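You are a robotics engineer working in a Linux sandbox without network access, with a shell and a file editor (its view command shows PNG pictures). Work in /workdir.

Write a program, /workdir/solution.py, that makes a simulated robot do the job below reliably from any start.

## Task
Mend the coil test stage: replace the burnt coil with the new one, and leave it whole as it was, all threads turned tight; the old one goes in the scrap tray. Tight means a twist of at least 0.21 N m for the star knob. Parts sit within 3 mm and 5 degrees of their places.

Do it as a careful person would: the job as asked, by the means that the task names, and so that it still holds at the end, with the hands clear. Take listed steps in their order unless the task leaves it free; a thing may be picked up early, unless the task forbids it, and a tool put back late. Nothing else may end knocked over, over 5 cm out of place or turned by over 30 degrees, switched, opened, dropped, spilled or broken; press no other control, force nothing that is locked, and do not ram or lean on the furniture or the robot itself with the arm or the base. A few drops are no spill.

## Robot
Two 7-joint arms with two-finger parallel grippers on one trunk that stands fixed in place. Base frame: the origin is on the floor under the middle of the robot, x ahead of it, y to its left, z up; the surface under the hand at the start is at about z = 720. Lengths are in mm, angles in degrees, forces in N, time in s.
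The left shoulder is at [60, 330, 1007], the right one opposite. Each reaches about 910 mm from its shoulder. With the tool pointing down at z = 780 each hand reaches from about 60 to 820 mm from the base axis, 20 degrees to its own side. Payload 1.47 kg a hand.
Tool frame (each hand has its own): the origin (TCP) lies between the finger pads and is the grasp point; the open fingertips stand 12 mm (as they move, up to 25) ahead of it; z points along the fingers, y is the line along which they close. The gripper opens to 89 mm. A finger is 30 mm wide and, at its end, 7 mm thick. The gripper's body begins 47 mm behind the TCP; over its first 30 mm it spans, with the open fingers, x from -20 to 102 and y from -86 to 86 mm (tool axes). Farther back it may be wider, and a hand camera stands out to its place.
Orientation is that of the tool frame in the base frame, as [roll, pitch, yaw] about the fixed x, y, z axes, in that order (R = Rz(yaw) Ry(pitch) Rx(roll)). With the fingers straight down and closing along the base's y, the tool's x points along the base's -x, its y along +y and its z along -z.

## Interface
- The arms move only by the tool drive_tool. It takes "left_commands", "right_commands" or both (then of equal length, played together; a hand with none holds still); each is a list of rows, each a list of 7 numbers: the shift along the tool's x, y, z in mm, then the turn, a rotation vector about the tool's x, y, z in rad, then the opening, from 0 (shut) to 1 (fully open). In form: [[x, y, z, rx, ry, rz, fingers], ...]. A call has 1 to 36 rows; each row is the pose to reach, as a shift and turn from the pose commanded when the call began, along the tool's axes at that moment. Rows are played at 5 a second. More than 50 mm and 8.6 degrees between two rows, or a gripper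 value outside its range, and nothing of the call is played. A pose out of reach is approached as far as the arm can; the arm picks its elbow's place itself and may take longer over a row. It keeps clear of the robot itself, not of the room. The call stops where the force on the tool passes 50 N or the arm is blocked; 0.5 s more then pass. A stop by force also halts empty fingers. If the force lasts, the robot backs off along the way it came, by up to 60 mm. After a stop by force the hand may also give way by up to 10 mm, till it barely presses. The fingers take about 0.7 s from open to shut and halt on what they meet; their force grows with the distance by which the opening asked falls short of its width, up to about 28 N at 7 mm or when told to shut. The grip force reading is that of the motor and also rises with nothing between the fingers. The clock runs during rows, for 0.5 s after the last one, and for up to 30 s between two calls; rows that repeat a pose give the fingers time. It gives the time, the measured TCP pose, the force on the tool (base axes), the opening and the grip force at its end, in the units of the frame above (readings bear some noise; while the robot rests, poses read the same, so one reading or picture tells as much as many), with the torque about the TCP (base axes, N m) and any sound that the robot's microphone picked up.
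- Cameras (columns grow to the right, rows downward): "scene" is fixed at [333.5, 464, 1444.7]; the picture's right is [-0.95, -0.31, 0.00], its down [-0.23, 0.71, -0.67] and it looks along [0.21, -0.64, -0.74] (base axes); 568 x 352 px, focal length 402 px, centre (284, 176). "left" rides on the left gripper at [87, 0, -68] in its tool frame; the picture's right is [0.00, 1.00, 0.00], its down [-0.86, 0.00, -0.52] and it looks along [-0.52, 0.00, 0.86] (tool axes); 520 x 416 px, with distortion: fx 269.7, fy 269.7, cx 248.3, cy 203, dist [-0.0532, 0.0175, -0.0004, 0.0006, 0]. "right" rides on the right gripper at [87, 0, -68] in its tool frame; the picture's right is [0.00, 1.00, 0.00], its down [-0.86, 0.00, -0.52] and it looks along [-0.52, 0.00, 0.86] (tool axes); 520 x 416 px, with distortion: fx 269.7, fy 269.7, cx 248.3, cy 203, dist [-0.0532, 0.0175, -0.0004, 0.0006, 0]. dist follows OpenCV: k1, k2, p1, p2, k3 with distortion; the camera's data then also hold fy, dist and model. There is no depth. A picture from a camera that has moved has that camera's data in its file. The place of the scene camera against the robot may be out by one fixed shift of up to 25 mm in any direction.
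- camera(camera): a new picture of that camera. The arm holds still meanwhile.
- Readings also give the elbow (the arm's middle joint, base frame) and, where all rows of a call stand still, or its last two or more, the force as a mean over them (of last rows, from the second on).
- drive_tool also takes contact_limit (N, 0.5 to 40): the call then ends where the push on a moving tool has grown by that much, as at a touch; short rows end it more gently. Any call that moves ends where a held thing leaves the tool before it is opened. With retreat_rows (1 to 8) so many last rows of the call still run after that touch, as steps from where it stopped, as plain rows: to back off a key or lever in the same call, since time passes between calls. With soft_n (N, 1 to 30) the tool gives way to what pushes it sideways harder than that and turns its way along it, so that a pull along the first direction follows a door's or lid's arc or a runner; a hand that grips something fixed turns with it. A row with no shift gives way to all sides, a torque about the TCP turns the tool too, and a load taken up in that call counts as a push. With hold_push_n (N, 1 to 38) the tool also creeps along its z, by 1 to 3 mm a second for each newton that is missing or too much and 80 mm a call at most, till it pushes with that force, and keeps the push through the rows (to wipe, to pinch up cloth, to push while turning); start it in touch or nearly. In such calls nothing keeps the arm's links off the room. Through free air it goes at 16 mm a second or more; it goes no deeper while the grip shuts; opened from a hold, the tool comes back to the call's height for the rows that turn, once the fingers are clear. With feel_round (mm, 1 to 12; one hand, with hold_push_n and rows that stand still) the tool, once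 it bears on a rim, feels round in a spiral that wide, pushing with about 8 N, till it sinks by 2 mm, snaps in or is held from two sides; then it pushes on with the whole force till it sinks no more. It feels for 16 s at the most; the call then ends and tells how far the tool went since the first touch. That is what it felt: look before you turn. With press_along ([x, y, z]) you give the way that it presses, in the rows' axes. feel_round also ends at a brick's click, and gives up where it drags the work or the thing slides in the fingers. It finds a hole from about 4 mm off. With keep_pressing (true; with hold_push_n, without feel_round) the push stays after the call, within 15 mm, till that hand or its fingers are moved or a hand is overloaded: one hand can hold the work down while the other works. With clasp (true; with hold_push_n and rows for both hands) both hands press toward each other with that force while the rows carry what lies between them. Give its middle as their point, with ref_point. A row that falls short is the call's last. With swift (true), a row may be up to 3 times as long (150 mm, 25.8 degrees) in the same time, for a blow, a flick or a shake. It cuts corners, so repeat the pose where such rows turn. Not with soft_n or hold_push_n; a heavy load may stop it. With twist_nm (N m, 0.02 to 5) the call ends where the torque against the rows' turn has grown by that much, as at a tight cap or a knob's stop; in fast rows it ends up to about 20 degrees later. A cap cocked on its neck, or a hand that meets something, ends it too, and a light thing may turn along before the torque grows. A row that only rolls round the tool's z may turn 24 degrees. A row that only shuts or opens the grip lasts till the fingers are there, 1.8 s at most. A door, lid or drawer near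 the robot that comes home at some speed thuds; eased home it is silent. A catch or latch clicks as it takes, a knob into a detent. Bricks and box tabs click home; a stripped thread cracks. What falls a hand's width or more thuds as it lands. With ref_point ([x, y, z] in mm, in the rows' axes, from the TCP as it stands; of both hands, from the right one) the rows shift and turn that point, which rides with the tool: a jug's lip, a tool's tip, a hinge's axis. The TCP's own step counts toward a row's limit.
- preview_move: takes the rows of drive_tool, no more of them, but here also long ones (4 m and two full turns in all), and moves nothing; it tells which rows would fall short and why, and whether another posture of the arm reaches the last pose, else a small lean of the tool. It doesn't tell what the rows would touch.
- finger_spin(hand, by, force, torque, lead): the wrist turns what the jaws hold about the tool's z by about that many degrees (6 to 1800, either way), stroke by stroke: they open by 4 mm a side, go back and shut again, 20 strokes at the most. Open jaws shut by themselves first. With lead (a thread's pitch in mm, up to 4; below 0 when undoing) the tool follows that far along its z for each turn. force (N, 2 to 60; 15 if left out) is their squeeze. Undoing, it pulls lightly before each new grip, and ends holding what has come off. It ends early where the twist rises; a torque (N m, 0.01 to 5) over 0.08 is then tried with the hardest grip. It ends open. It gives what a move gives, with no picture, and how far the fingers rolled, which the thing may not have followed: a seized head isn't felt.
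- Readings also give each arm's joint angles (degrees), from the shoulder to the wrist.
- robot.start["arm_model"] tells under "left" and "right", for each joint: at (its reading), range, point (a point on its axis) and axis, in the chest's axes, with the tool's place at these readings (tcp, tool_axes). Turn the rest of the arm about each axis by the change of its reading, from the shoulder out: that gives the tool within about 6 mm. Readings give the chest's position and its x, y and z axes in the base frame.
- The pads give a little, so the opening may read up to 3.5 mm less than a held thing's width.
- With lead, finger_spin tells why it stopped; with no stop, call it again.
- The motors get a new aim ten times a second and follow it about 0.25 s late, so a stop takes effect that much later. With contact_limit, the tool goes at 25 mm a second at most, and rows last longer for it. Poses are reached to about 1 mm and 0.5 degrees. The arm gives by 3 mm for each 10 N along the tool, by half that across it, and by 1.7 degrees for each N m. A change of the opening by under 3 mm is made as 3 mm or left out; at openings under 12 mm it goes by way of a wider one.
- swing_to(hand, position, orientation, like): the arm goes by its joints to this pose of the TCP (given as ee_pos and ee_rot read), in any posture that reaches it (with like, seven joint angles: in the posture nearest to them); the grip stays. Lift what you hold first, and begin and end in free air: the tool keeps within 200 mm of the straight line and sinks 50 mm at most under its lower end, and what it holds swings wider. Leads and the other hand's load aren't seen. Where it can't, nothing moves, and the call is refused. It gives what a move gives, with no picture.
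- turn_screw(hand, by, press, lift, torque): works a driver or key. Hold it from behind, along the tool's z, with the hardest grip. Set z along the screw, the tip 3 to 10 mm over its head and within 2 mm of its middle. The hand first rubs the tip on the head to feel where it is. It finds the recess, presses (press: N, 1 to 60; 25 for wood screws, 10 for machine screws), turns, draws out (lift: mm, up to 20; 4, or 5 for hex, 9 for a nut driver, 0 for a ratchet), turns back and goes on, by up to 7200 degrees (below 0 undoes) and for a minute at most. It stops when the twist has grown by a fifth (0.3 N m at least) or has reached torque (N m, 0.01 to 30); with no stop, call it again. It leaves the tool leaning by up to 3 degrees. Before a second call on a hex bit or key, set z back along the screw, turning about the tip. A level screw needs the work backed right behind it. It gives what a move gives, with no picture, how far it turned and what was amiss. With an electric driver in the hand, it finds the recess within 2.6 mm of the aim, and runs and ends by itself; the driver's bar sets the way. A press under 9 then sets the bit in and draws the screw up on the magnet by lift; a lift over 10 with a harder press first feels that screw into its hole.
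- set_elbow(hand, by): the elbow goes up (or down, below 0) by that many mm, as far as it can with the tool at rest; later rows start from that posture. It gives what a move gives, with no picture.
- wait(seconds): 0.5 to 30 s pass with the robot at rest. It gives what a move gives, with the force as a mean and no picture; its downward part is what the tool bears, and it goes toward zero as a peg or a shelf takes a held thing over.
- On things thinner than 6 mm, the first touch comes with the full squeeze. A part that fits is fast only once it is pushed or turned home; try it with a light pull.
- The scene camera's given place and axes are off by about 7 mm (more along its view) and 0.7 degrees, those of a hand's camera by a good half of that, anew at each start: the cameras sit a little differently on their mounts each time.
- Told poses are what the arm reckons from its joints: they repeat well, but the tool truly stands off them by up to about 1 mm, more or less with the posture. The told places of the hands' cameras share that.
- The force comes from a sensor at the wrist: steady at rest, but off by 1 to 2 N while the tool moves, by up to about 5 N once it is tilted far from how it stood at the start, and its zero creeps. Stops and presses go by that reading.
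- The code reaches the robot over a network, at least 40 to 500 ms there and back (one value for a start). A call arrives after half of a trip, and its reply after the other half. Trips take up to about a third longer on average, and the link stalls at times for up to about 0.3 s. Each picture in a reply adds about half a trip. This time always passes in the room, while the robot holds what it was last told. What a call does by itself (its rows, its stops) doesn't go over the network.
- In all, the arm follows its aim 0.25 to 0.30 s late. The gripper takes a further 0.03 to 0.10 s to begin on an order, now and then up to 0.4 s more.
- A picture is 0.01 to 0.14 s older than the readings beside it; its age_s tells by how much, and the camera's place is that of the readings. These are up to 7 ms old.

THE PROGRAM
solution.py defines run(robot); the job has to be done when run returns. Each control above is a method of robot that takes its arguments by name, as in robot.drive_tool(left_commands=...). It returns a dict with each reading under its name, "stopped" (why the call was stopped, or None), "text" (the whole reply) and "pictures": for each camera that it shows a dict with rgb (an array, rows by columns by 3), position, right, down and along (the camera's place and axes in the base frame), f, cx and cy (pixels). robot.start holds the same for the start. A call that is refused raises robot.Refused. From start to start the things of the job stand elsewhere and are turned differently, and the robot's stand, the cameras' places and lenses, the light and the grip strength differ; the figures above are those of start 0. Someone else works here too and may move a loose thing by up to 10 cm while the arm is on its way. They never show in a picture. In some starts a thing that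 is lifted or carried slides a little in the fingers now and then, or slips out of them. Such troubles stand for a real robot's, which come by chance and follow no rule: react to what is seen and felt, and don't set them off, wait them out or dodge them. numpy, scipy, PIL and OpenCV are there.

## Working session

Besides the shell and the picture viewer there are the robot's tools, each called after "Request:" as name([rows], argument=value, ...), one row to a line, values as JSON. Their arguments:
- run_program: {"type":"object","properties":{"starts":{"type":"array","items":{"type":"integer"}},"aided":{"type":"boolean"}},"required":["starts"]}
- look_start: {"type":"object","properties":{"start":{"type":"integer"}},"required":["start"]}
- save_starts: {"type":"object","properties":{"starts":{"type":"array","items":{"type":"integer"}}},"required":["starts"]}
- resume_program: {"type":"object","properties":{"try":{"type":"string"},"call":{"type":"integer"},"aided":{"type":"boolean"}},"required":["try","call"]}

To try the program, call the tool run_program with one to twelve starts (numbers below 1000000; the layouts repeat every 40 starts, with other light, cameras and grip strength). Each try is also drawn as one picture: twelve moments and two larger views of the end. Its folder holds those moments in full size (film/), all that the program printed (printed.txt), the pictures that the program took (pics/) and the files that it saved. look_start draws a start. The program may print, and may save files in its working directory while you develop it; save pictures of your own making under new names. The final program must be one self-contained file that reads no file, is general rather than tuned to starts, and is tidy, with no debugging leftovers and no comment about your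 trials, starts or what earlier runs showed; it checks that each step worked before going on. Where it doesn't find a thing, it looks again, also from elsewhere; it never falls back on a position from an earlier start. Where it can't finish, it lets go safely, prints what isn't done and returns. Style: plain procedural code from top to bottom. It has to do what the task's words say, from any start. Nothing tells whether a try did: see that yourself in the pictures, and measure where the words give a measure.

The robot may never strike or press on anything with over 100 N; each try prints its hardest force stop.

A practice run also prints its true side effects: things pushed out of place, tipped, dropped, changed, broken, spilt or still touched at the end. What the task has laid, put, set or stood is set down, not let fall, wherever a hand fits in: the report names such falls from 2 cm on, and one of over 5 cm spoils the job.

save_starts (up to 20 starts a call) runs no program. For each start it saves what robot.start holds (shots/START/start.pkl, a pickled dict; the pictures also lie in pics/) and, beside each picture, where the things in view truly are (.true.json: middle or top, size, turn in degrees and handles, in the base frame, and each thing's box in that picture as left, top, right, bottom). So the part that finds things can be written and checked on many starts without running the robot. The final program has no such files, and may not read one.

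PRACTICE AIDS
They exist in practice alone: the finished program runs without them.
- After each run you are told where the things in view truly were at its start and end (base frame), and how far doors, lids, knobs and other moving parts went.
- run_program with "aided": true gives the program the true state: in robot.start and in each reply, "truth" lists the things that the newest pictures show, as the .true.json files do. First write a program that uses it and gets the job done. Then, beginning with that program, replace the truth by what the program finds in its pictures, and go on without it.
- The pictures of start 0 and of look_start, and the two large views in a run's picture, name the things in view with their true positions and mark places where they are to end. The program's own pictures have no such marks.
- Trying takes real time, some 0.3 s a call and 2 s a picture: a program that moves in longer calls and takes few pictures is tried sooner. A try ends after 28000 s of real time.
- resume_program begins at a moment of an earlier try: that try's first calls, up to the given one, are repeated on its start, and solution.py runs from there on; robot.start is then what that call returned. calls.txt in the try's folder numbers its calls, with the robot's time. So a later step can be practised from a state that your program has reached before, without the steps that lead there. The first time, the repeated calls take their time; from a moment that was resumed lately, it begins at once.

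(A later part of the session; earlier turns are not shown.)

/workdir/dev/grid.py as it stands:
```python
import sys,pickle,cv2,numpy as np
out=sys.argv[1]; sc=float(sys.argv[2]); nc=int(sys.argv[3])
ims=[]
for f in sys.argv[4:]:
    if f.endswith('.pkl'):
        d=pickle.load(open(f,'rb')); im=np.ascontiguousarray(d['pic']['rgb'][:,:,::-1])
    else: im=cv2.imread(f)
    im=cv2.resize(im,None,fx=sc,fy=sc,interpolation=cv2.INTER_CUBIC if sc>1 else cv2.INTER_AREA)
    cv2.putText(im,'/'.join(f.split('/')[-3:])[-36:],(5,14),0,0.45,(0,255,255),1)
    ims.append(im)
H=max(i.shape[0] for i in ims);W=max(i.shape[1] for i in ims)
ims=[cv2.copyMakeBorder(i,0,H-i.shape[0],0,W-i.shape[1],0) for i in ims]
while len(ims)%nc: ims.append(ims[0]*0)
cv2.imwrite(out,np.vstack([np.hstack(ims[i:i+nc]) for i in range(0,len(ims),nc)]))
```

```bash
cd /workdir; cat runs/006_start0/printed.txt | cut -c1-200
```

```text
above t=4.5 [562.0, -100.1, 860.0] [-179.9, -0.2, -150.3] F [0.5, 0.4, 0.2] T [-0.03, 0.05, 0.0] gap 44.4 0.1 J [-104.2, -39.8, 118.0, 103.6, 39.7, 62.0, 149.3] stop None
at t=6.1 [561.5, -99.5, 823.5] [-179.9, 0.3, -149.8] F [0.1, 0.1, -0.1] T [-0.01, 0.0, 0.0] gap 43.9 0.2 J [-106.1, -42.1, 121.7, 105.5, 42.6, 57.2, 147.1] stop None
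grip t=8.0 [562.0, -100.2, 823.8] [180.0, 0.4, -149.8] F [-0.2, 0.0, -0.1] T [-0.13, -0.07, -0.02] gap 30.7 28.2 J [-106.1, -42.0, 121.6, 105.6, 42.8, 57.1, 147.0] stop None
brk0 t=9.2 [562.0, -100.2, 823.8] [180.0, 0.4, -146.6] F [0.1, -0.1, 0.1] T [0.0, 0.0, -0.06] gap 30.7 27.3 J [-106.4, -41.7, 122.0, 105.7, 42.4, 56.9, 143.9] stop None
brk1 t=10.4 [562.0, -100.2, 823.8] [-180.0, 0.4, -143.7] F [-0.1, 0.1, 0.0] T [-0.01, -0.05, -0.04] gap 30.7 27.9 J [-106.6, -41.5, 122.4, 105.7, 42.1, 56.8, 141.2] stop None
brk2 t=11.7 [562.0, -100.2, 823.8] [180.0, 0.3, -141.0] F [0.2, 0.3, 0.0] T [0.0, 0.04, -0.03] gap 30.7 28.1 J [-106.9, -41.2, 122.7, 105.7, 41.7, 56.6, 138.7] stop None
brk3 t=12.9 [562.0, -100.3, 823.9] [180.0, 0.3, -137.6] F [0.4, 0.1, 0.0] T [0.02, 0.02, -0.03] gap 30.7 27.9 J [-107.2, -41.0, 123.1, 105.7, 41.3, 56.5, 135.6] stop None
brk4 t=14.1 [562.1, -100.3, 823.9] [-180.0, 0.3, -134.6] F [0.4, -0.3, 0.2] T [0.01, -0.01, -0.01] gap 30.7 27.9 J [-107.4, -40.7, 123.5, 105.7, 41.0, 56.3, 132.8] stop None
brk5 t=15.4 [562.1, -100.3, 823.9] [180.0, 0.3, -132.0] F [0.6, -0.2, 0.3] T [-0.01, 0.03, -0.02] gap 30.7 28.1 J [-107.7, -40.5, 123.8, 105.7, 40.6, 56.2, 130.3] stop None
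brk6 t=16.6 [562.1, -100.4, 823.9] [-180.0, 0.2, -128.5] F [0.1, -0.1, 0.2] T [-0.02, 0.0, -0.04] gap 30.7 27.8 J [-108.0, -40.3, 124.2, 105.7, 40.2, 56.1, 127.1] stop None
brk7 t=17.8 [562.1, -100.4, 823.9] [-180.0, 0.2, -125.9] F [1.0, -2.2, 0.0] T [-0.01, 0.04, -0.04] gap 30.7 27.1 J [-108.2, -40.1, 124.5, 105.6, 39.9, 56.0, 124.7] stop None
brk8 t=19.1 [562.2, -100.4, 823.9] [180.0, 0.1, -122.7] F [0.7, -2.8, 0.1] T [-0.01, 0.04, -0.04] gap 30.7 27.6 J [-109.3, -39.1, 126.1, 105.7, 38.4, 55.3, 122.4] stop None
brk9 t=20.3 [562.2, -100.4, 823.9] [-180.0, 0.1, -119.9] F [0.9, -2.6, 0.2] T [0.04, 0.08, -0.04] gap 30.7 27.9 J [-109.6, -38.9, 126.4, 105.7, 38.0, 55.3, 119.8] stop None
  grip t=25.0 [562.0, -100.3, 824.6] [-180.0, 0.2, -149.7] F [0.8, -0.1, 0.0] T [-0.07, -0.01, 0.02] gap 30.7 27.8 J [-106.1, -42.2, 121.4, 105.3, 42.8, 57.6, 146.8] stop None
st0 t=27.4 [563.4, -99.9, 825.0] [-180.0, -0.3, 10.5] F [3.0, 0.9, 0.1] T [-0.01, 0.05, -0.02] gap 30.7 27.9 J [-128.3, -28.9, 149.8, 107.2, 18.8, 48.5, 1.6] stop None
  pull t=28.8 [563.3, -100.0, 825.0] [-179.9, -0.4, 10.6] F [4.7, 1.0, -3.6] T [0.12, -0.03, -0.01] gap 30.7 28.1 J [-128.3, -28.8, 149.8, 107.4, 18.9, 48.4, 1.4] stop None
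  grip t=37.9 [562.2, -100.4, 824.7] [179.9, -0.1, -150.3] F [0.8, -2.5, 0.1] T [-0.01, -0.06, -0.01] gap 29.5 28.1 J [-106.3, -42.3, 121.5, 105.0, 42.6, 58.1, 147.6] stop None
st1 t=40.4 [563.2, -99.5, 825.4] [179.9, -0.3, 10.2] F [2.7, -1.1, 0.5] T [0.05, -0.21, -0.03] gap 29.5 27.9 J [-128.1, -29.0, 149.6, 107.1, 18.8, 48.6, 1.9] stop None
  pull t=41.9 [563.2, -99.5, 825.4] [179.8, -0.3, 10.4] F [4.8, -0.3, -3.6] T [0.05, -0.23, 0.0] gap 29.5 28.1 J [-128.0, -29.0, 149.5, 107.1, 18.7, 48.6, 1.7] stop None
  grip t=50.8 [561.5, -100.5, 825.3] [179.8, 0.0, -150.0] F [0.2, -0.2, 0.1] T [-0.06, -0.03, -0.02] gap 30.7 27.7 J [-106.4, -41.9, 121.7, 105.2, 42.5, 57.9, 147.3] stop None
st2 t=53.2 [563.6, -99.8, 825.7] [179.8, -0.2, 10.2] F [5.3, 1.1, -0.1] T [-0.16, -0.2, -0.02] gap 30.7 28.3 J [-128.3, -29.0, 149.8, 106.8, 18.6, 49.0, 2.0] stop None
  pull t=54.7 [563.6, -99.8, 825.7] [179.8, -0.1, 10.2] F [6.9, 1.8, -3.5] T [-0.13, -0.2, -0.02] gap 30.7 27.6 J [-128.3, -29.1, 149.7, 106.7, 18.7, 49.1, 2.0] stop None
  grip t=63.9 [561.9, -100.2, 825.1] [-179.7, 0.1, -150.1] F [0.8, -0.5, 0.1] T [0.06, 0.09, -0.04] gap 30.0 27.9 J [-105.8, -42.2, 121.2, 105.4, 42.5, 57.6, 147.5] stop None
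st3 t=66.4 [563.5, -99.8, 825.8] [-179.9, -0.5, 10.5] F [3.0, -0.1, -0.1] T [0.04, 0.02, -0.03] gap 30.0 27.6 J [-128.3, -28.7, 149.8, 107.4, 18.8, 48.3, 1.5] stop None
  pull t=67.8 [563.5, -99.8, 825.8] [-179.7, -0.5, 10.5] F [4.4, 0.6, -3.6] T [0.1, -0.09, -0.01] gap 30.0 28.1 J [-128.4, -28.6, 149.8, 107.5, 19.0, 48.3, 1.3] stop None
  grip t=76.6 [561.7, -100.4, 825.8] [179.8, -0.1, -150.3] F [1.1, -1.6, 0.3] T [-0.04, -0.02, 0.01] gap 30.7 28.0 J [-106.3, -42.2, 121.3, 105.0, 42.7, 58.3, 147.5] stop None
st4 t=79.0 [563.4, -99.5, 826.3] [179.9, -0.1, 9.8] F [5.4, -0.3, 0.1] T [-0.18, -0.24, -0.03] gap 30.7 28.1 J [-128.2, -29.0, 149.7, 106.8, 18.6, 49.1, 2.5] stop None
  pull t=80.4 [563.4, -99.6, 826.4] [180.0, -0.1, 9.8] F [7.0, 1.1, -3.8] T [-0.06, -0.22, 0.01] gap 30.7 27.5 J [-128.3, -28.9, 149.7, 106.8, 18.8, 49.1, 2.2] stop None
  grip t=89.7 [562.1, -100.4, 826.9] [-179.8, -0.2, -150.2] F [1.1, -1.3, 0.5] T [0.02, 0.01, 0.0] gap 30.5 28.2 J [-106.2, -42.1, 121.4, 104.9, 42.1, 58.2, 147.9] stop None
st5 t=92.2 [563.0, -99.8, 827.5] [179.9, -0.3, 10.5] F [3.0, -0.1, -0.1] T [0.07, -0.16, -0.03] gap 30.5 27.8 J [-127.1, -29.0, 148.3, 107.0, 19.5, 49.1, 1.2] stop None
  pull t=93.6 [563.0, -99.8, 827.5] [179.9, -0.2, 10.5] F [4.9, 0.5, -3.6] T [0.08, -0.13, -0.03] gap 30.5 27.7 J [-127.0, -29.1, 148.3, 106.9, 19.5, 49.2, 1.1] stop None
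  grip t=102.4 [562.9, -99.8, 828.2] [180.0, -0.3, -150.4] F [0.4, -0.1, 0.7] T [-0.02, 0.0, -0.03] gap 30.5 28.0 J [-106.3, -42.2, 121.3, 104.5, 42.1, 58.7, 148.0] stop None
st6 t=104.8 [562.6, -100.0, 828.6] [179.8, 0.1, 10.0] F [0.5, -0.2, 0.2] T [0.04, -0.01, -0.02] gap 30.5 28.1 J [-128.3, -28.7, 149.7, 106.7, 18.4, 49.6, 2.4] stop None
  pull t=106.3 [562.6, -100.0, 828.6] [179.8, 0.1, 9.9] F [1.6, 0.6, -4.8] T [-0.01, -0.02, 0.03] gap 30.5 27.6 J [-128.1, -28.8, 149.5, 106.7, 18.4, 49.7, 2.4] stop None
  grip t=115.1 [562.8, -99.7, 828.2] [-179.9, 0.0, -150.0] F [2.4, 1.0, 0.1] T [0.02, -0.01, 0.02] gap 30.5 28.0 J [-106.3, -41.9, 121.4, 104.8, 42.1, 58.2, 147.7] stop None
st7 t=117.6 [562.3, -99.8, 828.9] [179.8, 0.0, 10.1] F [0.5, -0.5, 0.1] T [0.0, 0.04, 0.01] gap 30.5 27.6 J [-128.0, -28.6, 149.4, 106.9, 18.5, 49.4, 2.2] stop None
  pull t=119.0 [562.3, -99.8, 829.0] [179.8, 0.0, 10.0] F [1.9, 0.4, -4.8] T [0.02, 0.0, 0.02] gap 30.5 27.4 J [-127.9, -28.6, 149.3, 106.9, 18.6, 49.4, 2.3] stop None
  grip t=127.8 [561.8, -100.7, 828.6] [179.9, 0.2, -150.1] F [0.1, 0.5, 0.1] T [-0.03, 0.01, 0.0] gap 30.5 28.1 J [-106.0, -41.6, 121.2, 105.4, 42.2, 57.8, 147.6] stop None
st8 t=130.3 [563.5, -99.5, 829.1] [179.8, -0.6, 10.2] F [5.2, 1.6, 0.0] T [0.04, -0.14, -0.02] gap 30.0 27.9 J [-127.8, -28.5, 149.3, 107.3, 18.5, 48.7, 2.1] stop None
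  pull t=131.7 [563.4, -99.5, 829.1] [179.8, -0.6, 10.2] F [6.3, 1.7, -1.9] T [0.06, -0.13, 0.0] gap 30.0 28.0 J [-127.8, -28.5, 149.2, 107.2, 18.5, 48.7, 2.1] stop None
     new coil [478.0, -278.0, 745.0] -180.0 0
     coil clamp [615.0, -100.0, 799.0] -90.0 0
     star knob [562.0, -100.0, 808.0] -56.0 0
     star knob [668.0, -100.0, 803.0] -90.0 0
     burnt coil [615.0, -100.0, 761.0] -90.0 0
lift t=134.1 [562.6, -99.6, 830.4] [179.0, -0.4, 10.8] F [2.8, 0.6, -0.6] T [-0.02, -0.12, 0.0] gap 30.0 27.6 J [-125.9, -28.9, 147.4, 107.0, 18.6, 49.4, 1.8] stop stopped in row 5 (right hand): the f
touch t=146.4 [480.5, -130.0, 745.0] [179.9, 0.0, -150.1] F [-0.1, 0.2, -0.1] T [-0.04, -0.01, 0.01] gap 0.0 21.6 J [-99.5, -38.7, 125.4, 125.9, 50.7, 41.3, 140.4] stop None
{'stopped': None, "right joints allow a turn about the tool's z of": [40.0, -340.0], 'stops so far': '1, the hardest at 55 N'}
     new coil [478.0, -278.0, 745.0] -180.0 0
     coil clamp [615.0, -100.0, 799.0] -90.0 0
     star knob [562.0, -100.0, 808.0] -128.0 0
     star knob [668.0, -100.0, 803.0] -90.0 0
     burnt coil [615.0, -100.0, 761.0] -90.0 0
above t=154.1 [668.0, -99.4, 861.1] [179.9, 0.1, -150.1] F [0.0, 0.2, -0.1] T [-0.02, 0.0, 0.0] gap 44.4 0.1 J [-127.3, -53.8, 127.4, 73.0, 42.3, 72.8, 150.0] stop None
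at t=155.7 [667.3, -100.1, 823.1] [-179.7, -0.1, -150.0] F [0.0, 0.1, -0.1] T [-0.02, -0.01, 0.01] gap 44.4 0.1 J [-126.8, -56.8, 128.1, 75.0, 44.5, 69.0, 148.9] stop None
grip t=157.3 [668.6, -99.7, 823.9] [-179.7, 0.0, -150.0] F [3.2, 0.7, -0.2] T [-0.01, -0.01, -0.01] gap 30.7 27.8 J [-126.9, -56.8, 128.1, 74.7, 44.5, 69.1, 148.9] stop None
brk0 t=158.6 [668.6, -99.7, 823.9] [-179.6, 0.1, -147.0] F [3.5, 1.0, 0.0] T [0.05, 0.05, -0.04] gap 30.7 28.4 J [-126.9, -56.6, 128.3, 74.9, 44.3, 68.8, 146.0] stop None
brk1 t=159.8 [668.6, -99.7, 823.9] [-179.6, 0.1, -143.9] F [3.4, 1.0, -0.1] T [0.0, 0.03, -0.03] gap 30.7 28.0 J [-127.0, -56.4, 128.6, 75.0, 44.0, 68.6, 142.9] stop None
brk2 t=161.8 [668.6, -99.7, 823.9] [-179.7, 0.1, -140.9] F [2.7, 0.9, 0.6] T [-0.04, 0.05, -0.01] gap 30.7 28.0 J [-127.2, -56.3, 128.9, 75.1, 43.8, 68.5, 140.1] stop None
brk3 t=163.0 [668.6, -99.8, 823.9] [-179.7, 0.1, -138.0] F [3.1, 1.1, 1.4] T [-0.04, 0.04, -0.01] gap 30.7 27.9 J [-127.3, -56.1, 129.2, 75.1, 43.5, 68.3, 137.2] stop None
brk4 t=164.2 [668.6, -99.8, 823.9] [-179.7, 0.1, -134.9] F [3.3, 1.2, 1.4] T [0.02, 0.08, 0.0] gap 30.7 28.2 J [-128.2, -55.2, 131.1, 75.3, 41.7, 67.6, 134.9] stop None
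brk5 t=165.5 [668.6, -99.7, 823.9] [-179.7, 0.0, -132.0] F [2.6, 1.5, 1.8] T [-0.07, -0.03, -0.03] gap 30.7 27.6 J [-128.4, -55.1, 131.4, 75.2, 41.4, 67.6, 132.1] stop None
brk6 t=166.7 [668.5, -99.8, 823.9] [-179.7, 0.0, -128.8] F [3.9, 1.5, 1.4] T [0.06, 0.1, -0.01] gap 30.7 28.4 J [-128.6, -54.9, 131.7, 75.3, 41.2, 67.4, 129.0] stop None
brk7 t=167.9 [668.6, -99.8, 824.0] [-179.8, 0.1, -126.0] F [3.9, 1.6, 1.5] T [0.02, 0.07, -0.02] gap 30.7 27.2 J [-128.8, -54.8, 132.0, 75.3, 41.0, 67.4, 126.3] stop None
brk8 t=169.1 [668.5, -99.8, 824.0] [-179.8, 0.1, -123.0] F [3.8, 1.3, 1.3] T [-0.02, 0.04, -0.02] gap 30.7 28.2 J [-128.9, -54.6, 132.3, 75.3, 40.8, 67.2, 123.3] stop None
brk9 t=170.4 [668.5, -99.8, 824.0] [-179.8, 0.1, -119.8] F [3.9, 1.1, 1.6] T [-0.03, 0.03, -0.03] gap 30.7 28.0 J [-129.1, -54.5, 132.6, 75.4, 40.5, 67.1, 120.2] stop None
  grip t=175.5 [667.7, -100.5, 823.1] [179.9, 0.0, -150.4] F [-0.1, 0.6, 0.0] T [-0.02, 0.01, 0.0] gap 30.7 27.5 J [-126.5, -57.4, 126.9, 74.9, 45.9, 69.7, 148.5] stop None
st0 t=177.9 [669.6, -99.5, 823.5] [179.8, -0.3, 10.1] F [5.5, 1.5, -0.1] T [0.08, -0.15, -0.01] gap 30.7 27.8 J [-139.2, -48.1, 150.3, 76.2, 24.5, 61.7, -2.2] stop None
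  pull t=179.4 [669.6, -99.5, 823.5] [179.8, -0.2, 10.1] F [7.3, 1.9, -3.2] T [0.09, -0.17, 0.0] gap 30.7 28.4 J [-139.2, -48.2, 150.3, 76.2, 24.5, 61.8, -2.2] stop None
  grip t=188.7 [668.2, -99.9, 825.2] [-180.0, -0.1, -150.1] F [1.5, -1.3, -0.2] T [0.0, 0.02, 0.02] gap 29.5 27.4 J [-125.8, -58.5, 124.9, 74.1, 47.6, 71.1, 147.8] stop None
st1 t=191.1 [668.5, -99.7, 825.7] [179.9, -0.3, 10.3] F [3.1, 0.6, -0.2] T [0.1, -0.26, -0.03] gap 29.5 28.1 J [-138.8, -47.8, 149.8, 76.6, 24.8, 61.8, -2.6] stop None
  pull t=192.6 [668.5, -99.6, 825.7] [179.8, -0.3, 10.3] F [4.6, 1.0, -3.1] T [0.07, -0.29, -0.01] gap 29.5 28.1 J [-138.7, -47.9, 149.7, 76.5, 24.8, 61.9, -2.6] stop None
  grip t=201.6 [668.3, -100.3, 824.9] [180.0, -0.3, -150.1] F [0.4, -0.4, 0.3] T [-0.06, -0.02, 0.0] gap 30.7 28.0 J [-125.9, -58.6, 124.9, 74.0, 47.6, 71.3, 147.8] stop None
st2 t=204.0 [669.2, -99.6, 825.4] [179.8, -0.2, 10.2] F [3.0, -0.1, 0.0] T [0.07, -0.2, -0.01] gap 30.7 27.5 J [-138.7, -48.1, 149.6, 76.2, 25.0, 62.1, -2.6] stop None
  pull t=205.4 [669.3, -99.6, 825.4] [179.8, -0.1, 10.3] F [4.5, -0.1, -3.0] T [0.11, -0.15, -0.01] gap 30.7 28.4 J [-138.7, -48.2, 149.6, 76.0, 25.0, 62.3, -2.6] stop None
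  grip t=214.2 [668.2, -100.2, 825.9] [180.0, -0.2, -149.9] F [-0.8, 1.1, 0.2] T [-0.02, 0.01, 0.01] gap 30.0 28.1 J [-125.9, -58.3, 125.1, 74.2, 47.4, 71.1, 147.6] stop None
st3 t=216.7 [669.3, -99.8, 826.7] [179.9, -0.2, 10.0] F [2.7, 1.4, -0.1] T [0.02, -0.01, -0.01] gap 30.0 27.8 J [-138.1, -48.3, 148.5, 76.1, 25.9, 62.5, -2.9] stop None
  pull t=218.1 [669.3, -99.7, 826.7] [179.8, 0.0, 10.3] F [4.4, 1.7, -2.6] T [0.0, -0.13, -0.02] gap 30.0 27.7 J [-138.2, -48.5, 148.5, 75.8, 25.8, 62.9, -3.1] stop None
  grip t=226.8 [668.5, -100.1, 826.1] [179.8, 0.0, -149.9] F [0.3, 0.3, -0.1] T [-0.06, -0.03, 0.02] gap 30.7 28.2 J [-125.6, -58.5, 124.5, 74.2, 48.2, 71.3, 147.2] stop None
st4 t=229.3 [668.8, -99.6, 826.8] [179.9, -0.1, 10.1] F [2.7, 2.1, 0.1] T [0.01, -0.01, -0.02] gap 30.7 28.4 J [-138.9, -48.0, 149.8, 76.1, 24.8, 62.4, -2.3] stop None
  pull t=230.7 [668.8, -99.6, 826.9] [179.9, -0.1, 10.2] F [4.3, 1.9, -1.5] T [-0.04, -0.06, 0.0] gap 30.7 28.0 J [-138.9, -47.9, 149.8, 76.2, 24.7, 62.3, -2.4] stop None
     new coil [478.0, -278.0, 745.0] -180.0 0
     coil clamp [615.0, -100.0, 799.0] -90.0 0
     star knob [562.0, -100.0, 808.0] -128.0 0
     burnt coil [615.0, -100.0, 761.0] -90.0 0
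lift t=233.2 [668.2, -99.7, 827.5] [179.6, 0.3, 10.3] F [24.5, 7.9, -33.5] T [0.07, -0.46, 0.04] gap 30.7 27.9 J [-138.4, -48.0, 149.1, 75.9, 24.9, 63.1, -2.5] stop None
touch t=247.3 [480.1, -60.1, 745.0] [-179.8, -0.2, -150.0] F [0.2, 0.2, 0.3] T [0.01, 0.01, 0.0] gap 0.0 22.5 J [-92.2, -47.7, 121.7, 117.5, 56.1, 49.1, 145.9] stop stopped in row 9 (right hand): the 
{'stopped': "stopped in row 9 (right hand): the force on the tool changed by as much as was asked; the commanded pose now lies on the row's line, as far along as the tool got", "right joints allow a t
     new coil [478.0, -278.0, 745.0] -180.0 0
     coil clamp [615.0, -100.0, 799.0] -90.0 0
     star knob [562.0, -100.0, 808.0] -128.0 0
     star knob [668.0, -100.0, 806.0] -150.0 0
     burnt coil [615.0, -100.0, 761.0] -90.0 0
at t=257.0 [614.8, -100.7, 823.0] [179.8, 0.0, 179.9] F [0.0, 0.2, 0.0] T [-0.01, -0.01, 0.0] gap 31.2 0.1 J [-111.9, -55.7, 116.0, 90.8, 53.2, 68.3, 172.8] stop None
grip t=260.2 [614.8, -100.4, 822.2] [179.8, 0.0, 179.9] F [0.1, 0.2, 0.1] T [0.0, 0.02, 0.0] gap 13.9 27.9 J [-111.9, -55.8, 116.0, 90.8, 53.3, 68.2, 172.8] stop None
(1, 0, 0) t=262.1 [614.8, -100.4, 822.2] [179.8, 0.0, 179.9] F [-0.1, 0.2, -0.1] T [-0.01, -0.01, 0.0] gap 13.9 28.0 J [-111.9, -55.8, 116.0, 90.8, 53.3, 68.2, 172.8] stop None
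(-2, 0, 0) t=263.5 [615.8, -100.6, 822.3] [179.8, 0.0, 179.9] F [-0.6, 0.4, 0.2] T [-0.02, 0.02, -0.01] gap 13.9 27.8 J [-112.2, -55.9, 116.1, 90.5, 53.3, 68.4, 172.8] stop None
(-1, 0, 0) t=264.9 [615.9, -100.6, 822.3] [179.9, -0.1, 179.9] F [-3.1, -0.3, 0.9] T [-0.06, 0.02, -0.02] gap 13.9 28.0 J [-112.2, -55.9, 116.1, 90.4, 53.2, 68.5, 172.9] stop None
(2, 0, 0) t=266.4 [615.8, -100.6, 822.3] [179.8, 0.0, 179.9] F [-0.2, 0.3, 0.1] T [-0.03, 0.05, 0.0] gap 13.9 28.1 J [-112.1, -55.9, 116.1, 90.5, 53.3, 68.4, 172.8] stop None
(0, 1, 0) t=267.8 [615.5, -99.7, 822.0] [179.8, 0.0, 179.9] F [0.0, 0.4, 0.1] T [-0.03, 0.01, 0.0] gap 13.9 27.6 J [-112.0, -55.9, 116.1, 90.5, 53.3, 68.4, 172.9] stop None
(0, -2, 0) t=269.2 [615.0, -101.2, 822.1] [179.7, 0.0, -180.0] F [-0.5, 2.1, 0.3] T [0.03, 0.03, 0.04] gap 13.9 27.3 J [-112.0, -55.7, 116.0, 90.8, 53.4, 68.3, 172.5] stop None
(0, 1, 0) t=270.6 [615.0, -101.2, 822.1] [179.8, 0.0, -180.0] F [0.0, 1.3, 0.1] T [-0.01, 0.05, 0.06] gap 13.9 27.9 J [-112.0, -55.8, 116.0, 90.8, 53.4, 68.3, 172.6] stop None
lift t=273.5 [613.3, -100.7, 828.6] [-179.3, -0.6, 179.9] F [11.9, 0.5, -35.4] T [-0.01, -0.23, 0.07] gap 13.9 27.8 J [-111.4, -55.7, 115.1, 90.2, 52.2, 69.8, 173.6] stop None
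     new coil [478.0, -278.0, 745.0] -180.0 0
     coil clamp [614.0, -101.0, 803.0] -90.0 1
     star knob [562.0, -100.0, 808.0] -128.0 0
     star knob [668.0, -100.0, 806.0] -150.0 0
     burnt coil [615.0, -100.0, 761.0] -90.0 0
real 202.89810490608215
```

```bash
cd /workdir; cat > dev/base.py <<'E'
import numpy as np, cv2, pickle, time
from scipy.spatial.transform import Rotation as Rot

S = {'grip': {'left': 1.0, 'right': 1.0}, 'yaw': {'left': 0.0, 'right': 0.0}}
SIDE = {'right': 1, 'left': -1}
UP = np.array([0, 0, 1.0])

def axes(yaw=0.0, lean=0.0):
    return Rot.from_euler('ZXY', [180+yaw, 180, -lean], degrees=True).as_matrix()

def pose(hand):
    r = S['last']
    return np.array(r[hand+'_ee_pos'], float), Rot.from_euler('xyz', r[hand+'_ee_rot'], degrees=True).as_matrix()

def yaw_lean(hand):
    R = pose(hand)[1]
    yaw = np.degrees(np.arctan2(-R[0, 1], R[1, 1]))
    yaw = S['yaw'][hand] + (yaw - S['yaw'][hand] + 180) % 360 - 180
    return yaw, -np.degrees(np.arcsin(R[2, 0]))

def call(name, **kw):
    r = getattr(S['robot'], name)(**kw)
    if 'left_ee_pos' in r: S['last'] = r
    return r

def row(base, p, R, grip):
    return [*map(float, base[1].T @ (p-base[0])), *map(float, Rot.from_matrix(base[1].T @ R).as_rotvec()), float(grip)]

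def drive(hand, rows, **kw):
    S['grip'][hand] = rows[-1][6]
    return call('drive_tool', **{hand+'_commands': [[float(v) for v in x] for x in rows]}, **kw)

def move(hand, p=None, yaw=None, lean=None, gap=None, step=40., hold=0, **kw):
    while True:
        base = pose(hand); y0, l0 = yaw_lean(hand)
        p = base[0] if p is None else np.asarray(p, float)
        yaw = y0 if yaw is None else yaw
        lean = l0 if lean is None else lean
        g = S['grip'][hand] if gap is None else gap/89.
        n = max(1, int(np.ceil(max(np.linalg.norm(p-base[0])/step, np.hypot(yaw-y0, lean-l0)/7.5))))
        ks = [k/n for k in range(1, n+1)] + [1.0]*hold
        part = ks[:36]
        r = drive(hand, [row(base, base[0]+(p-base[0])*k, axes(y0+(yaw-y0)*k, l0+(lean-l0)*k), g) for k in part], **kw)
        S['yaw'][hand] = y0+(yaw-y0)*part[-1]
        if r['stopped'] or len(ks) <= 36: return r

def fingers(hand, gap, n=1):
    return drive(hand, [[0, 0, 0, 0, 0, 0, gap/89.]]*n)

def home(hand, p, yaw, lean):
    s = SIDE[hand]
    a = np.degrees(np.arctan2(s*p[1]+330, p[0]-60))
    r = call('swing_to', hand=hand, position=[float(v) for v in p], orientation=[float(v) for v in Rot.from_matrix(axes(yaw, lean)).as_euler('xyz', degrees=True)],
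             like=[float(a), 10., 0., 100., 0., 70., float(-180+a-s*yaw)])
    S['yaw'][hand] = yaw
    return r

def show(tag, hand, J=False):
    r = S['last']
    print(tag, 't=%.1f'%r['time_s'], r[hand+'_ee_pos'], 'y/l %.1f %.1f'%yaw_lean(hand), 'F', r[hand+'_contact_force'], 'T', r[hand+'_wrist_torque'], 'gap', r[hand+'_finger_gap'], [round(j) for j in r[hand+'_joint angles']] if J else '', (r['stopped'] or '')[:90])

def snap(cam, name):
    r = S['robot'].camera(camera=cam)
    pic = r['pictures'][cam]
    pickle.dump({'pic': pic, 'truth': r.get('truth'), 'state': {k: v for k, v in S['last'].items() if k != 'pictures'}}, open(name+'.pkl', 'wb'))
    return pic

def tr(names=('star knob','coil clamp','burnt coil','new coil'), cam='scene'):
    r=S['robot'].camera(camera=cam)
    print('    truth', [(t['name'],t['centre'],t['yaw'],t['tilt']) for t in r.get('truth') or [] if t['name'] in names])

def extra(r):
    return {k:v for k,v in r.items() if not k.startswith(('left_','right_','chest')) and k not in('text','truth','pictures','time_s')}
E
cat > dev/e4.py <<'E'
def undo(h,c):
    mid=-160
    move(h,[c[0],c[1],860],mid-110,0,gap=44)
    z=824
    move(h,[c[0],c[1],z],step=10,hold=2); show('at',h,True)
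    n=10; dz=1.25*220/360
    for k in range(14):
        fingers(h,0,2)
        drive(h,[[0,0,-dz*i/n,0,0,-np.radians(22*i),0] for i in range(1,n+1)]); S['yaw'][h]+=220
        z+=dz
        if k>=6:
            r=drive(h,[[0,0,-2*i,0,0,0,0] for i in range(1,6)],contact_limit=6); show(f'  pull{k}',h)
            if not r['stopped']: break
        drive(h,[[0,0,0,0,0,0,.5]]+[[0,0,0,0,0,np.radians(22*i),0.5] for i in range(1,n+1)]); S['yaw'][h]-=220
        move(h,[c[0],c[1],z],mid-110,0)
    tr(('star knob',))
    move(h,[c[0],c[1],850],step=10)
    move(h,None,-180,0); show('off',h,True)

def put(h,xy,z,gap):
    p,_=pose(h)
    move(h,[xy[0],xy[1],p[2]],step=25)
    move(h,[xy[0],xy[1],z+10],step=25)
    r=move(h,[xy[0],xy[1],z-6],step=1,contact_limit=4); show('touch',h)
    fingers(h,gap,2)
    p,_=pose(h)
    move(h,p+[0,0,40]); 

def run(robot):
    t0=time.time()
    S['robot']=robot; S['last']=robot.start
    h='right'
    home('left',[380,380,1000],180,0); show('l','left',True)
    home('right',[500,-200,950],-180,0); show('r','right',True)
    i=0
    for p,yaw,lean in [([575,-100,880],-180,-31),([575,-100,830],-180,-31),([600,-100,850],-180,0),([615,-140,850],-270,-20),([615,-60,850],-90,-20),([615,-100,850],-30,0)]:
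        move(h,p,yaw,lean,hold=2); show('view',h,True); snap(h,f'a{i}'); i+=1
    undo(h,(562,-100)); snap(h,'held0')
    put(h,(480,-130),750,44); snap(h,'put0')
    move(h,[480,-130,870])
    undo(h,(668,-100)); snap(h,'held1')
    put(h,(480,-60),750,44); snap(h,'put1')
    move(h,[480,-60,870])
    move(h,[615,-100,860],-180,0,gap=32); snap(h,'clamp0')
    move(h,[615,-100,822],step=10,hold=3); show('at',h);  snap(h,'clamp1')
    fingers(h,0,2); show('grip',h); snap(h,'clamp2')
    move(h,[615,-100,850],-180,0,step=3,contact_limit=10); show('lift',h); snap(h,'clamp3'); tr()
    move(h,[615,-130,850],-180,0); snap(h,'clamp4')
    put(h,(440,-200),756,32); snap(h,'put2'); tr()
    move(h,[440,-200,870])
    move(h,[615,-100,850],-180,0,gap=62); snap(h,'coil0')
    move(h,[615,-100,792],step=10,contact_limit=6); show('at',h); snap(h,'coil1')
    fingers(h,0,2); show('grip',h); snap(h,'coil2')
    for a in ((2,0,0),(-4,0,0),(2,0,0),(0,2,0),(0,-4,0),(0,2,0)):
        drive(h,[[*a,0,0,0,0]]*4); show(a,h)
    move(h,[615,-100,870],-180,0,step=4,contact_limit=10); show('lift',h); snap(h,'coil3'); tr()
    move(h,[540,40,870]); put(h,(473,105),780,62); snap(h,'put3'); tr()
    move(h,[473,105,870])
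    i=0
    for p,yaw,lean in [([575,-100,880],-180,-31),([575,-100,830],-180,-31),([600,-100,850],-180,0),([615,-140,830],-270,-20),([615,-60,830],-90,0),([615,-100,830],-30,0),([440,-270,790],-180,-31),([478,-278,800],-270,0),([478,-278,790],-180,10),([420,-200,790],-180,-31),([440,-200,780],-270,10),([450,-95,780],-180,-31)]:
        move(h,p,yaw,lean,gap=89,hold=2); snap(h,f'b{i}'); i+=1
    print('real',time.time()-t0)
E
cat dev/base.py dev/e4.py > solution.py
```

```text
(no output)
```

Request:
run_program(starts=[0], aided=true)

```text
start 0: the program ran to its end; ended at 370 s after 191 calls; force stops 0; side effects: none; picture: runs/007_start0/film.png
truly, at the start (base frame, mm): new coil middle [478.0, -278.0, 745.0], turned -180.0 degrees; coil clamp middle [615.0, -100.0, 799.0], turned -90.0 degrees; star knob middle [562.0, -100.0, 803.0], turned -90.0 degrees; star knob middle [668.0, -100.0, 803.0], turned -90.0 degrees; burnt coil middle [615.0, -100.0, 761.0], turned -90.0 degrees; scrap top [473.0, 105.0, 724.0], turned -60.0 degrees; terminal block middle [545.0, -515.0, 741.0], turned -90.0 degrees; scrap tray middle [473.0, 105.0, 735.0], turned -60.0 degrees; blue relay middle [615.0, -515.0, 744.0], turned -90.0 degrees; blue relay middle [545.0, -575.0, 744.0], turned 0.0 degrees; left parts holder middle [580.0, -545.0, 728.0], turned -90.0 degrees; yellow fuse middle [615.0, -575.0, 741.0], turned 0.0 degrees
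truly, at the end (base frame, mm): new coil middle [478.0, -278.0, 745.0], turned -180.0 degrees; coil clamp middle [440.0, -199.0, 733.0], turned -90.0 degrees; star knob middle [480.0, -130.0, 729.0], turned -180.0 degrees; star knob middle [481.0, -61.0, 729.0], turned 179.0 degrees; burnt coil middle [474.0, 105.0, 749.0], turned -90.0 degrees; scrap top [473.0, 105.0, 724.0], turned -60.0 degrees; scrap tray middle [473.0, 105.0, 735.0], turned -60.0 degrees; red magnet middle [465.0, 450.0, 730.0], turned -90.0 degrees; blue magnet middle [480.0, 505.0, 730.0], turned -90.0 degrees; thumb nut middle [595.0, 455.0, 727.0], turned -90.0 degrees; ball bearing middle [555.0, 555.0, 725.0], turned -90.0 degrees; thumb nut middle [625.0, 515.0, 727.0], turned -90.0 degrees; leaflet middle [853.0, -115.0, 853.0], turned -97.0 degrees; rotor sensor middle [705.0, 445.0, 737.0], turned -90.0 degrees; sensor holder middle [705.0, 445.0, 726.0], turned -90.0 degrees; terminal block middle [545.0, -515.0, 741.0], turned -90.0 degrees
p 32.4  
grip t=267.8 [615.5, -100.7, 821.8] y/l -180.1 -0.0 F [-0.3, 1.2, 0.1] T [-0.01, -0.01, 0.06] gap 13.9  
lift t=271.0 [615.5, -99.9, 849.9] y/l -180.1 0.2 F [-0.2, 0.2, -0.6] T [-0.01, -0.02, 0.01] gap 13.9  
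    truth [('new coil', [478.0, -278.0, 745.0], -180.0, 0), ('coil clamp', [615.0, -100.0, 827.0], -90.0, 0), ('star knob', [480.0, -130.0, 729.0], -180.0, 0), ('burnt coil', [615.0, -100.0, 761.0], -90.0, 0)]
touch t=280.9 [440.1, -199.0, 755.6] y/l -179.9 0.1 F [0.1, 0.5, 0.5] T [-0.06, 0.01, 0.01] gap 13.9  stopped in row 13 (right hand): the force on the tool changed by as much as was asked; the
    truth [('new coil', [478.0, -278.0, 745.0], -180.0, 0), ('coil clamp', [440.0, -199.0, 733.0], -90.0, 0), ('star knob', [480.0, -130.0, 729.0], -180.0, 0), ('star knob', [481.0, -61.0, 729.0], 179.0, 0), ('burnt coil', [615.0, -100.0, 761.0], -90.0, 0)]
at t=291.0 [614.9, -100.1, 792.4] y/l -179.9 0.4 F [0.1, 0.4, 0.2] T [-0.04, 0.03, 0.0] gap 61.9  
grip t=293.0 [615.0, -100.1, 792.6] y/l -179.9 0.3 F [0.1, 0.0, 0.1] T [0.01, 0.03, 0.0] gap 43.9  
(2, 0, 0) t=295.1 [616.6, -99.2, 792.4] y/l -179.9 0.3 F [0.1, 0.2, 0.1] T [-0.01, -0.02, 0.01] gap 43.9  
(-4, 0, 0) t=296.7 [612.4, -99.8, 792.6] y/l -179.9 0.3 F [-0.1, -0.3, 0.2] T [0.0, 0.0, 0.0] gap 43.9  
(2, 0, 0) t=298.3 [614.9, -100.0, 792.7] y/l -179.9 0.3 F [0.4, 0.6, 0.1] T [-0.02, 0.01, 0.0] gap 43.9  
(0, 2, 0) t=300.0 [614.4, -100.4, 792.8] y/l -179.8 0.3 F [1.1, 3.1, 0.0] T [0.04, -0.03, 0.0] gap 43.9  
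(0, -4, 0) t=301.6 [614.9, -98.9, 792.5] y/l -179.9 0.3 F [0.8, -1.7, 0.0] T [-0.04, 0.0, 0.0] gap 43.9  
(0, 2, 0) t=303.2 [615.2, -99.7, 792.3] y/l -179.9 0.4 F [0.0, 0.5, -0.1] T [-0.05, 0.03, -0.01] gap 43.9  
lift t=308.1 [614.2, -99.7, 869.5] y/l -179.9 -0.3 F [0.1, 0.2, -1.8] T [-0.02, 0.01, -0.01] gap 43.9  
    truth [('new coil', [478.0, -278.0, 745.0], -180.0, 0), ('coil clamp', [440.0, -199.0, 733.0], -90.0, 0), ('star knob', [480.0, -130.0, 729.0], -180.0, 0), ('burnt coil', [615.0, -100.0, 838.0], -90.0, 1)]
touch t=317.5 [473.1, 105.4, 780.6] y/l -180.0 0.0 F [0.2, 0.3, 0.1] T [0.02, 0.04, 0.0] gap 43.9  stopped in row 14 (right hand): the force on the tool changed by as much as was asked; the
    truth [('new coil', [478.0, -278.0, 745.0], -180.0, 0), ('coil clamp', [440.0, -199.0, 733.0], -90.0, 0), ('star knob', [480.0, -130.0, 729.0], -180.0, 0), ('star knob', [481.0, -61.0, 729.0], 179.0, 0), ('burnt coil', [474.0, 105.0, 749.0], -90.0, 0)]
real 288.7125074863434
```

```bash
cd /workdir; cat runs/007_start0/printed.txt | cut -c1-260
```

```text
l t=3.4 [380.2, 380.2, 999.8] y/l 179.9 -0.0 F [-0.1, -0.2, 0.1] T [0.03, -0.02, 0.01] gap 88.8 [-8, -30, -1, 139, 0, 71, -9] 
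r t=7.2 [500.2, -199.6, 950.2] y/l -179.9 0.1 F [-0.1, 0.1, -0.1] T [0.01, -0.01, 0.01] gap 88.8 [10, -1, 6, 121, 0, 60, 16] 
view t=9.4 [575.0, -100.4, 879.8] y/l -180.2 -31.1 F [0.1, -0.2, 0.0] T [0.04, 0.0, 0.02] gap 88.8 [26, 12, -2, 127, -45, 17, 65] 
view t=11.4 [574.4, -100.3, 830.4] y/l -179.7 -31.0 F [0.2, 0.0, 0.0] T [0.02, 0.02, 0.01] gap 88.8 [30, 19, -8, 126, -56, 11, 76] 
view t=14.1 [600.6, -100.1, 849.5] y/l -180.0 -0.1 F [0.2, 0.0, 0.1] T [0.01, 0.02, -0.01] gap 88.8 [10, 30, 16, 97, -10, 54, 29] 
view t=18.4 [614.6, -139.2, 850.4] y/l -270.1 -20.2 F [0.0, 0.2, 0.1] T [0.0, 0.01, -0.02] gap 88.8 [31, 36, -7, 86, -15, 67, 122] 
view t=25.0 [615.4, -60.6, 850.2] y/l -90.1 -20.1 F [0.0, -0.2, -0.1] T [0.04, 0.0, 0.02] gap 88.8 [-19, 42, 49, 98, -16, 45, -60] 
view t=28.5 [614.6, -99.8, 850.6] y/l -29.9 0.4 F [-0.3, 0.2, -0.1] T [-0.02, -0.05, -0.01] gap 88.8 [-15, 43, 50, 91, -36, 63, -106] 
at t=38.5 [561.7, -100.0, 824.3] y/l -270.0 0.2 F [0.1, 0.0, 0.2] T [0.01, 0.01, 0.0] gap 43.9 [16, 26, 10, 108, -6, 47, 118] 
  pull6 t=96.6 [561.7, -99.1, 829.2] y/l -49.5 -0.2 F [0.4, 2.4, 0.1] T [0.0, -0.01, 0.01] gap 30.7  stopped in row 3 (right hand): the force on the tool changed by as much as was asked; the 
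  pull7 t=106.6 [561.9, -99.3, 830.4] y/l -49.8 -0.1 F [-0.1, 1.3, 0.1] T [0.04, 0.01, 0.01] gap 30.5  stopped in row 3 (right hand): the force on the tool changed by as much as was asked; the 
  pull8 t=117.1 [561.8, -98.9, 831.0] y/l -49.7 -0.2 F [-0.6, 1.1, -0.3] T [0.04, -0.02, -0.02] gap 30.0  stopped in row 3 (right hand): the force on the tool changed by as much as was asked; the 
  pull9 t=127.7 [561.6, -100.2, 842.0] y/l -49.9 0.1 F [0.1, 0.1, -0.3] T [-0.01, 0.01, 0.0] gap 29.5  
    truth [('star knob', [562.0, -101.0, 821.0], -49.0, 0), ('star knob', [668.0, -100.0, 803.0], -90.0, 0)]
off t=133.6 [562.7, -100.2, 849.9] y/l -180.2 -0.0 F [0.1, 0.0, -0.2] T [0.02, 0.02, 0.0] gap 29.5 [2, 26, 26, 106, -14, 52, 34] 
touch t=141.1 [480.8, -129.9, 749.9] y/l -180.0 -0.0 F [-0.1, -0.1, 0.1] T [0.02, 0.0, 0.0] gap 29.5  stopped in row 14 (right hand): the force on the tool changed by as much as was asked; the
at t=150.7 [667.7, -99.2, 823.7] y/l -270.2 0.1 F [0.0, 0.1, -0.1] T [-0.01, -0.01, 0.0] gap 44.4 [14, 44, 10, 77, -8, 59, 115] 
  pull6 t=208.6 [668.6, -99.9, 829.7] y/l -49.6 0.2 F [1.2, -2.0, -0.1] T [-0.05, 0.01, 0.02] gap 30.7  stopped in row 4 (right hand): the force on the tool changed by as much as was asked; the 
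  pull7 t=219.1 [667.7, -99.1, 830.6] y/l -49.8 -0.2 F [-0.4, 1.4, -0.3] T [0.02, -0.02, 0.01] gap 30.5  stopped in row 4 (right hand): the force on the tool changed by as much as was asked; the 
  pull8 t=229.4 [668.5, -99.9, 830.8] y/l -49.6 -0.0 F [0.3, 1.0, 0.0] T [-0.01, -0.02, 0.01] gap 30.0  stopped in row 4 (right hand): the force on the tool changed by as much as was asked; the 
  pull9 t=240.0 [666.6, -99.1, 841.5] y/l -49.7 -0.2 F [0.0, 0.1, -0.2] T [0.01, 0.0, 0.0] gap 29.5  
    truth [('star knob', [480.0, -130.0, 729.0], -180.0, 0), ('star knob', [666.0, -99.0, 821.0], -51.0, 1)]
off t=245.9 [668.4, -99.5, 850.4] y/l -180.2 -0.1 F [-0.1, 0.4, -0.2] T [-0.03, -0.01, 0.01] gap 29.5 [3, 45, 26, 76, -20, 64, 31] 
touch t=255.0 [480.1, -59.6, 750.0] y/l -180.1 -0.3 F [0.2, 0.1, 0.3] T [0.0, 0.03, 0.01] gap 29.5  stopped in row 15 (right hand): the force on the tool changed by as much as was asked; the
at t=266.0 [615.6, -101.2, 821.8] y/l -180.2 0.2 F [0.1, -0.1, 0.2] T [0.02, 0.01, 0.01] gap 32.4  
grip t=267.8 [615.5, -100.7, 821.8] y/l -180.1 -0.0 F [-0.3, 1.2, 0.1] T [-0.01, -0.01, 0.06] gap 13.9  
lift t=271.0 [615.5, -99.9, 849.9] y/l -180.1 0.2 F [-0.2, 0.2, -0.6] T [-0.01, -0.02, 0.01] gap 13.9  
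    truth [('new coil', [478.0, -278.0, 745.0], -180.0, 0), ('coil clamp', [615.0, -100.0, 827.0], -90.0, 0), ('star knob', [480.0, -130.0, 729.0], -180.0, 0), ('burnt coil', [615.0, -100.0, 761.0], -90.0, 0)]
touch t=280.9 [440.1, -199.0, 755.6] y/l -179.9 0.1 F [0.1, 0.5, 0.5] T [-0.06, 0.01, 0.01] gap 13.9  stopped in row 13 (right hand): the force on the tool changed by as much as was asked; the
    truth [('new coil', [478.0, -278.0, 745.0], -180.0, 0), ('coil clamp', [440.0, -199.0, 733.0], -90.0, 0), ('star knob', [480.0, -130.0, 729.0], -180.0, 0), ('star knob', [481.0, -61.0, 729.0], 179.0, 0), ('burnt coil', [615.0, -100.0, 761.0], -90.0, 0)]
at t=291.0 [614.9, -100.1, 792.4] y/l -179.9 0.4 F [0.1, 0.4, 0.2] T [-0.04, 0.03, 0.0] gap 61.9  
grip t=293.0 [615.0, -100.1, 792.6] y/l -179.9 0.3 F [0.1, 0.0, 0.1] T [0.01, 0.03, 0.0] gap 43.9  
(2, 0, 0) t=295.1 [616.6, -99.2, 792.4] y/l -179.9 0.3 F [0.1, 0.2, 0.1] T [-0.01, -0.02, 0.01] gap 43.9  
(-4, 0, 0) t=296.7 [612.4, -99.8, 792.6] y/l -179.9 0.3 F [-0.1, -0.3, 0.2] T [0.0, 0.0, 0.0] gap 43.9  
(2, 0, 0) t=298.3 [614.9, -100.0, 792.7] y/l -179.9 0.3 F [0.4, 0.6, 0.1] T [-0.02, 0.01, 0.0] gap 43.9  
(0, 2, 0) t=300.0 [614.4, -100.4, 792.8] y/l -179.8 0.3 F [1.1, 3.1, 0.0] T [0.04, -0.03, 0.0] gap 43.9  
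(0, -4, 0) t=301.6 [614.9, -98.9, 792.5] y/l -179.9 0.3 F [0.8, -1.7, 0.0] T [-0.04, 0.0, 0.0] gap 43.9  
(0, 2, 0) t=303.2 [615.2, -99.7, 792.3] y/l -179.9 0.4 F [0.0, 0.5, -0.1] T [-0.05, 0.03, -0.01] gap 43.9  
lift t=308.1 [614.2, -99.7, 869.5] y/l -179.9 -0.3 F [0.1, 0.2, -1.8] T [-0.02, 0.01, -0.01] gap 43.9  
    truth [('new coil', [478.0, -278.0, 745.0], -180.0, 0), ('coil clamp', [440.0, -199.0, 733.0], -90.0, 0), ('star knob', [480.0, -130.0, 729.0], -180.0, 0), ('burnt coil', [615.0, -100.0, 838.0], -90.0, 1)]
touch t=317.5 [473.1, 105.4, 780.6] y/l -180.0 0.0 F [0.2, 0.3, 0.1] T [0.02, 0.04, 0.0] gap 43.9  stopped in row 14 (right hand): the force on the tool changed by as much as was asked; the
    truth [('new coil', [478.0, -278.0, 745.0], -180.0, 0), ('coil clamp', [440.0, -199.0, 733.0], -90.0, 0), ('star knob', [480.0, -130.0, 729.0], -180.0, 0), ('star knob', [481.0, -61.0, 729.0], 179.0, 0), ('burnt coil', [474.0, 105.0, 749.0], -90.0, 0)]
real 288.7125074863434
```

```bash
cd /workdir; R=runs/007_start0; python3 dev/grid.py dev/a.png 1.2 3 $R/b[0-8].pkl;  python3 dev/grid.py dev/b.png 1.2 3 $R/held0.pkl $R/put1.pkl $R/clamp1.pkl $R/clamp3.pkl $R/clamp4.pkl $R/b9.pkl $R/coil1.pkl $R/coil3.pkl $R/put3.pkl
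```

```text
(no output)
```

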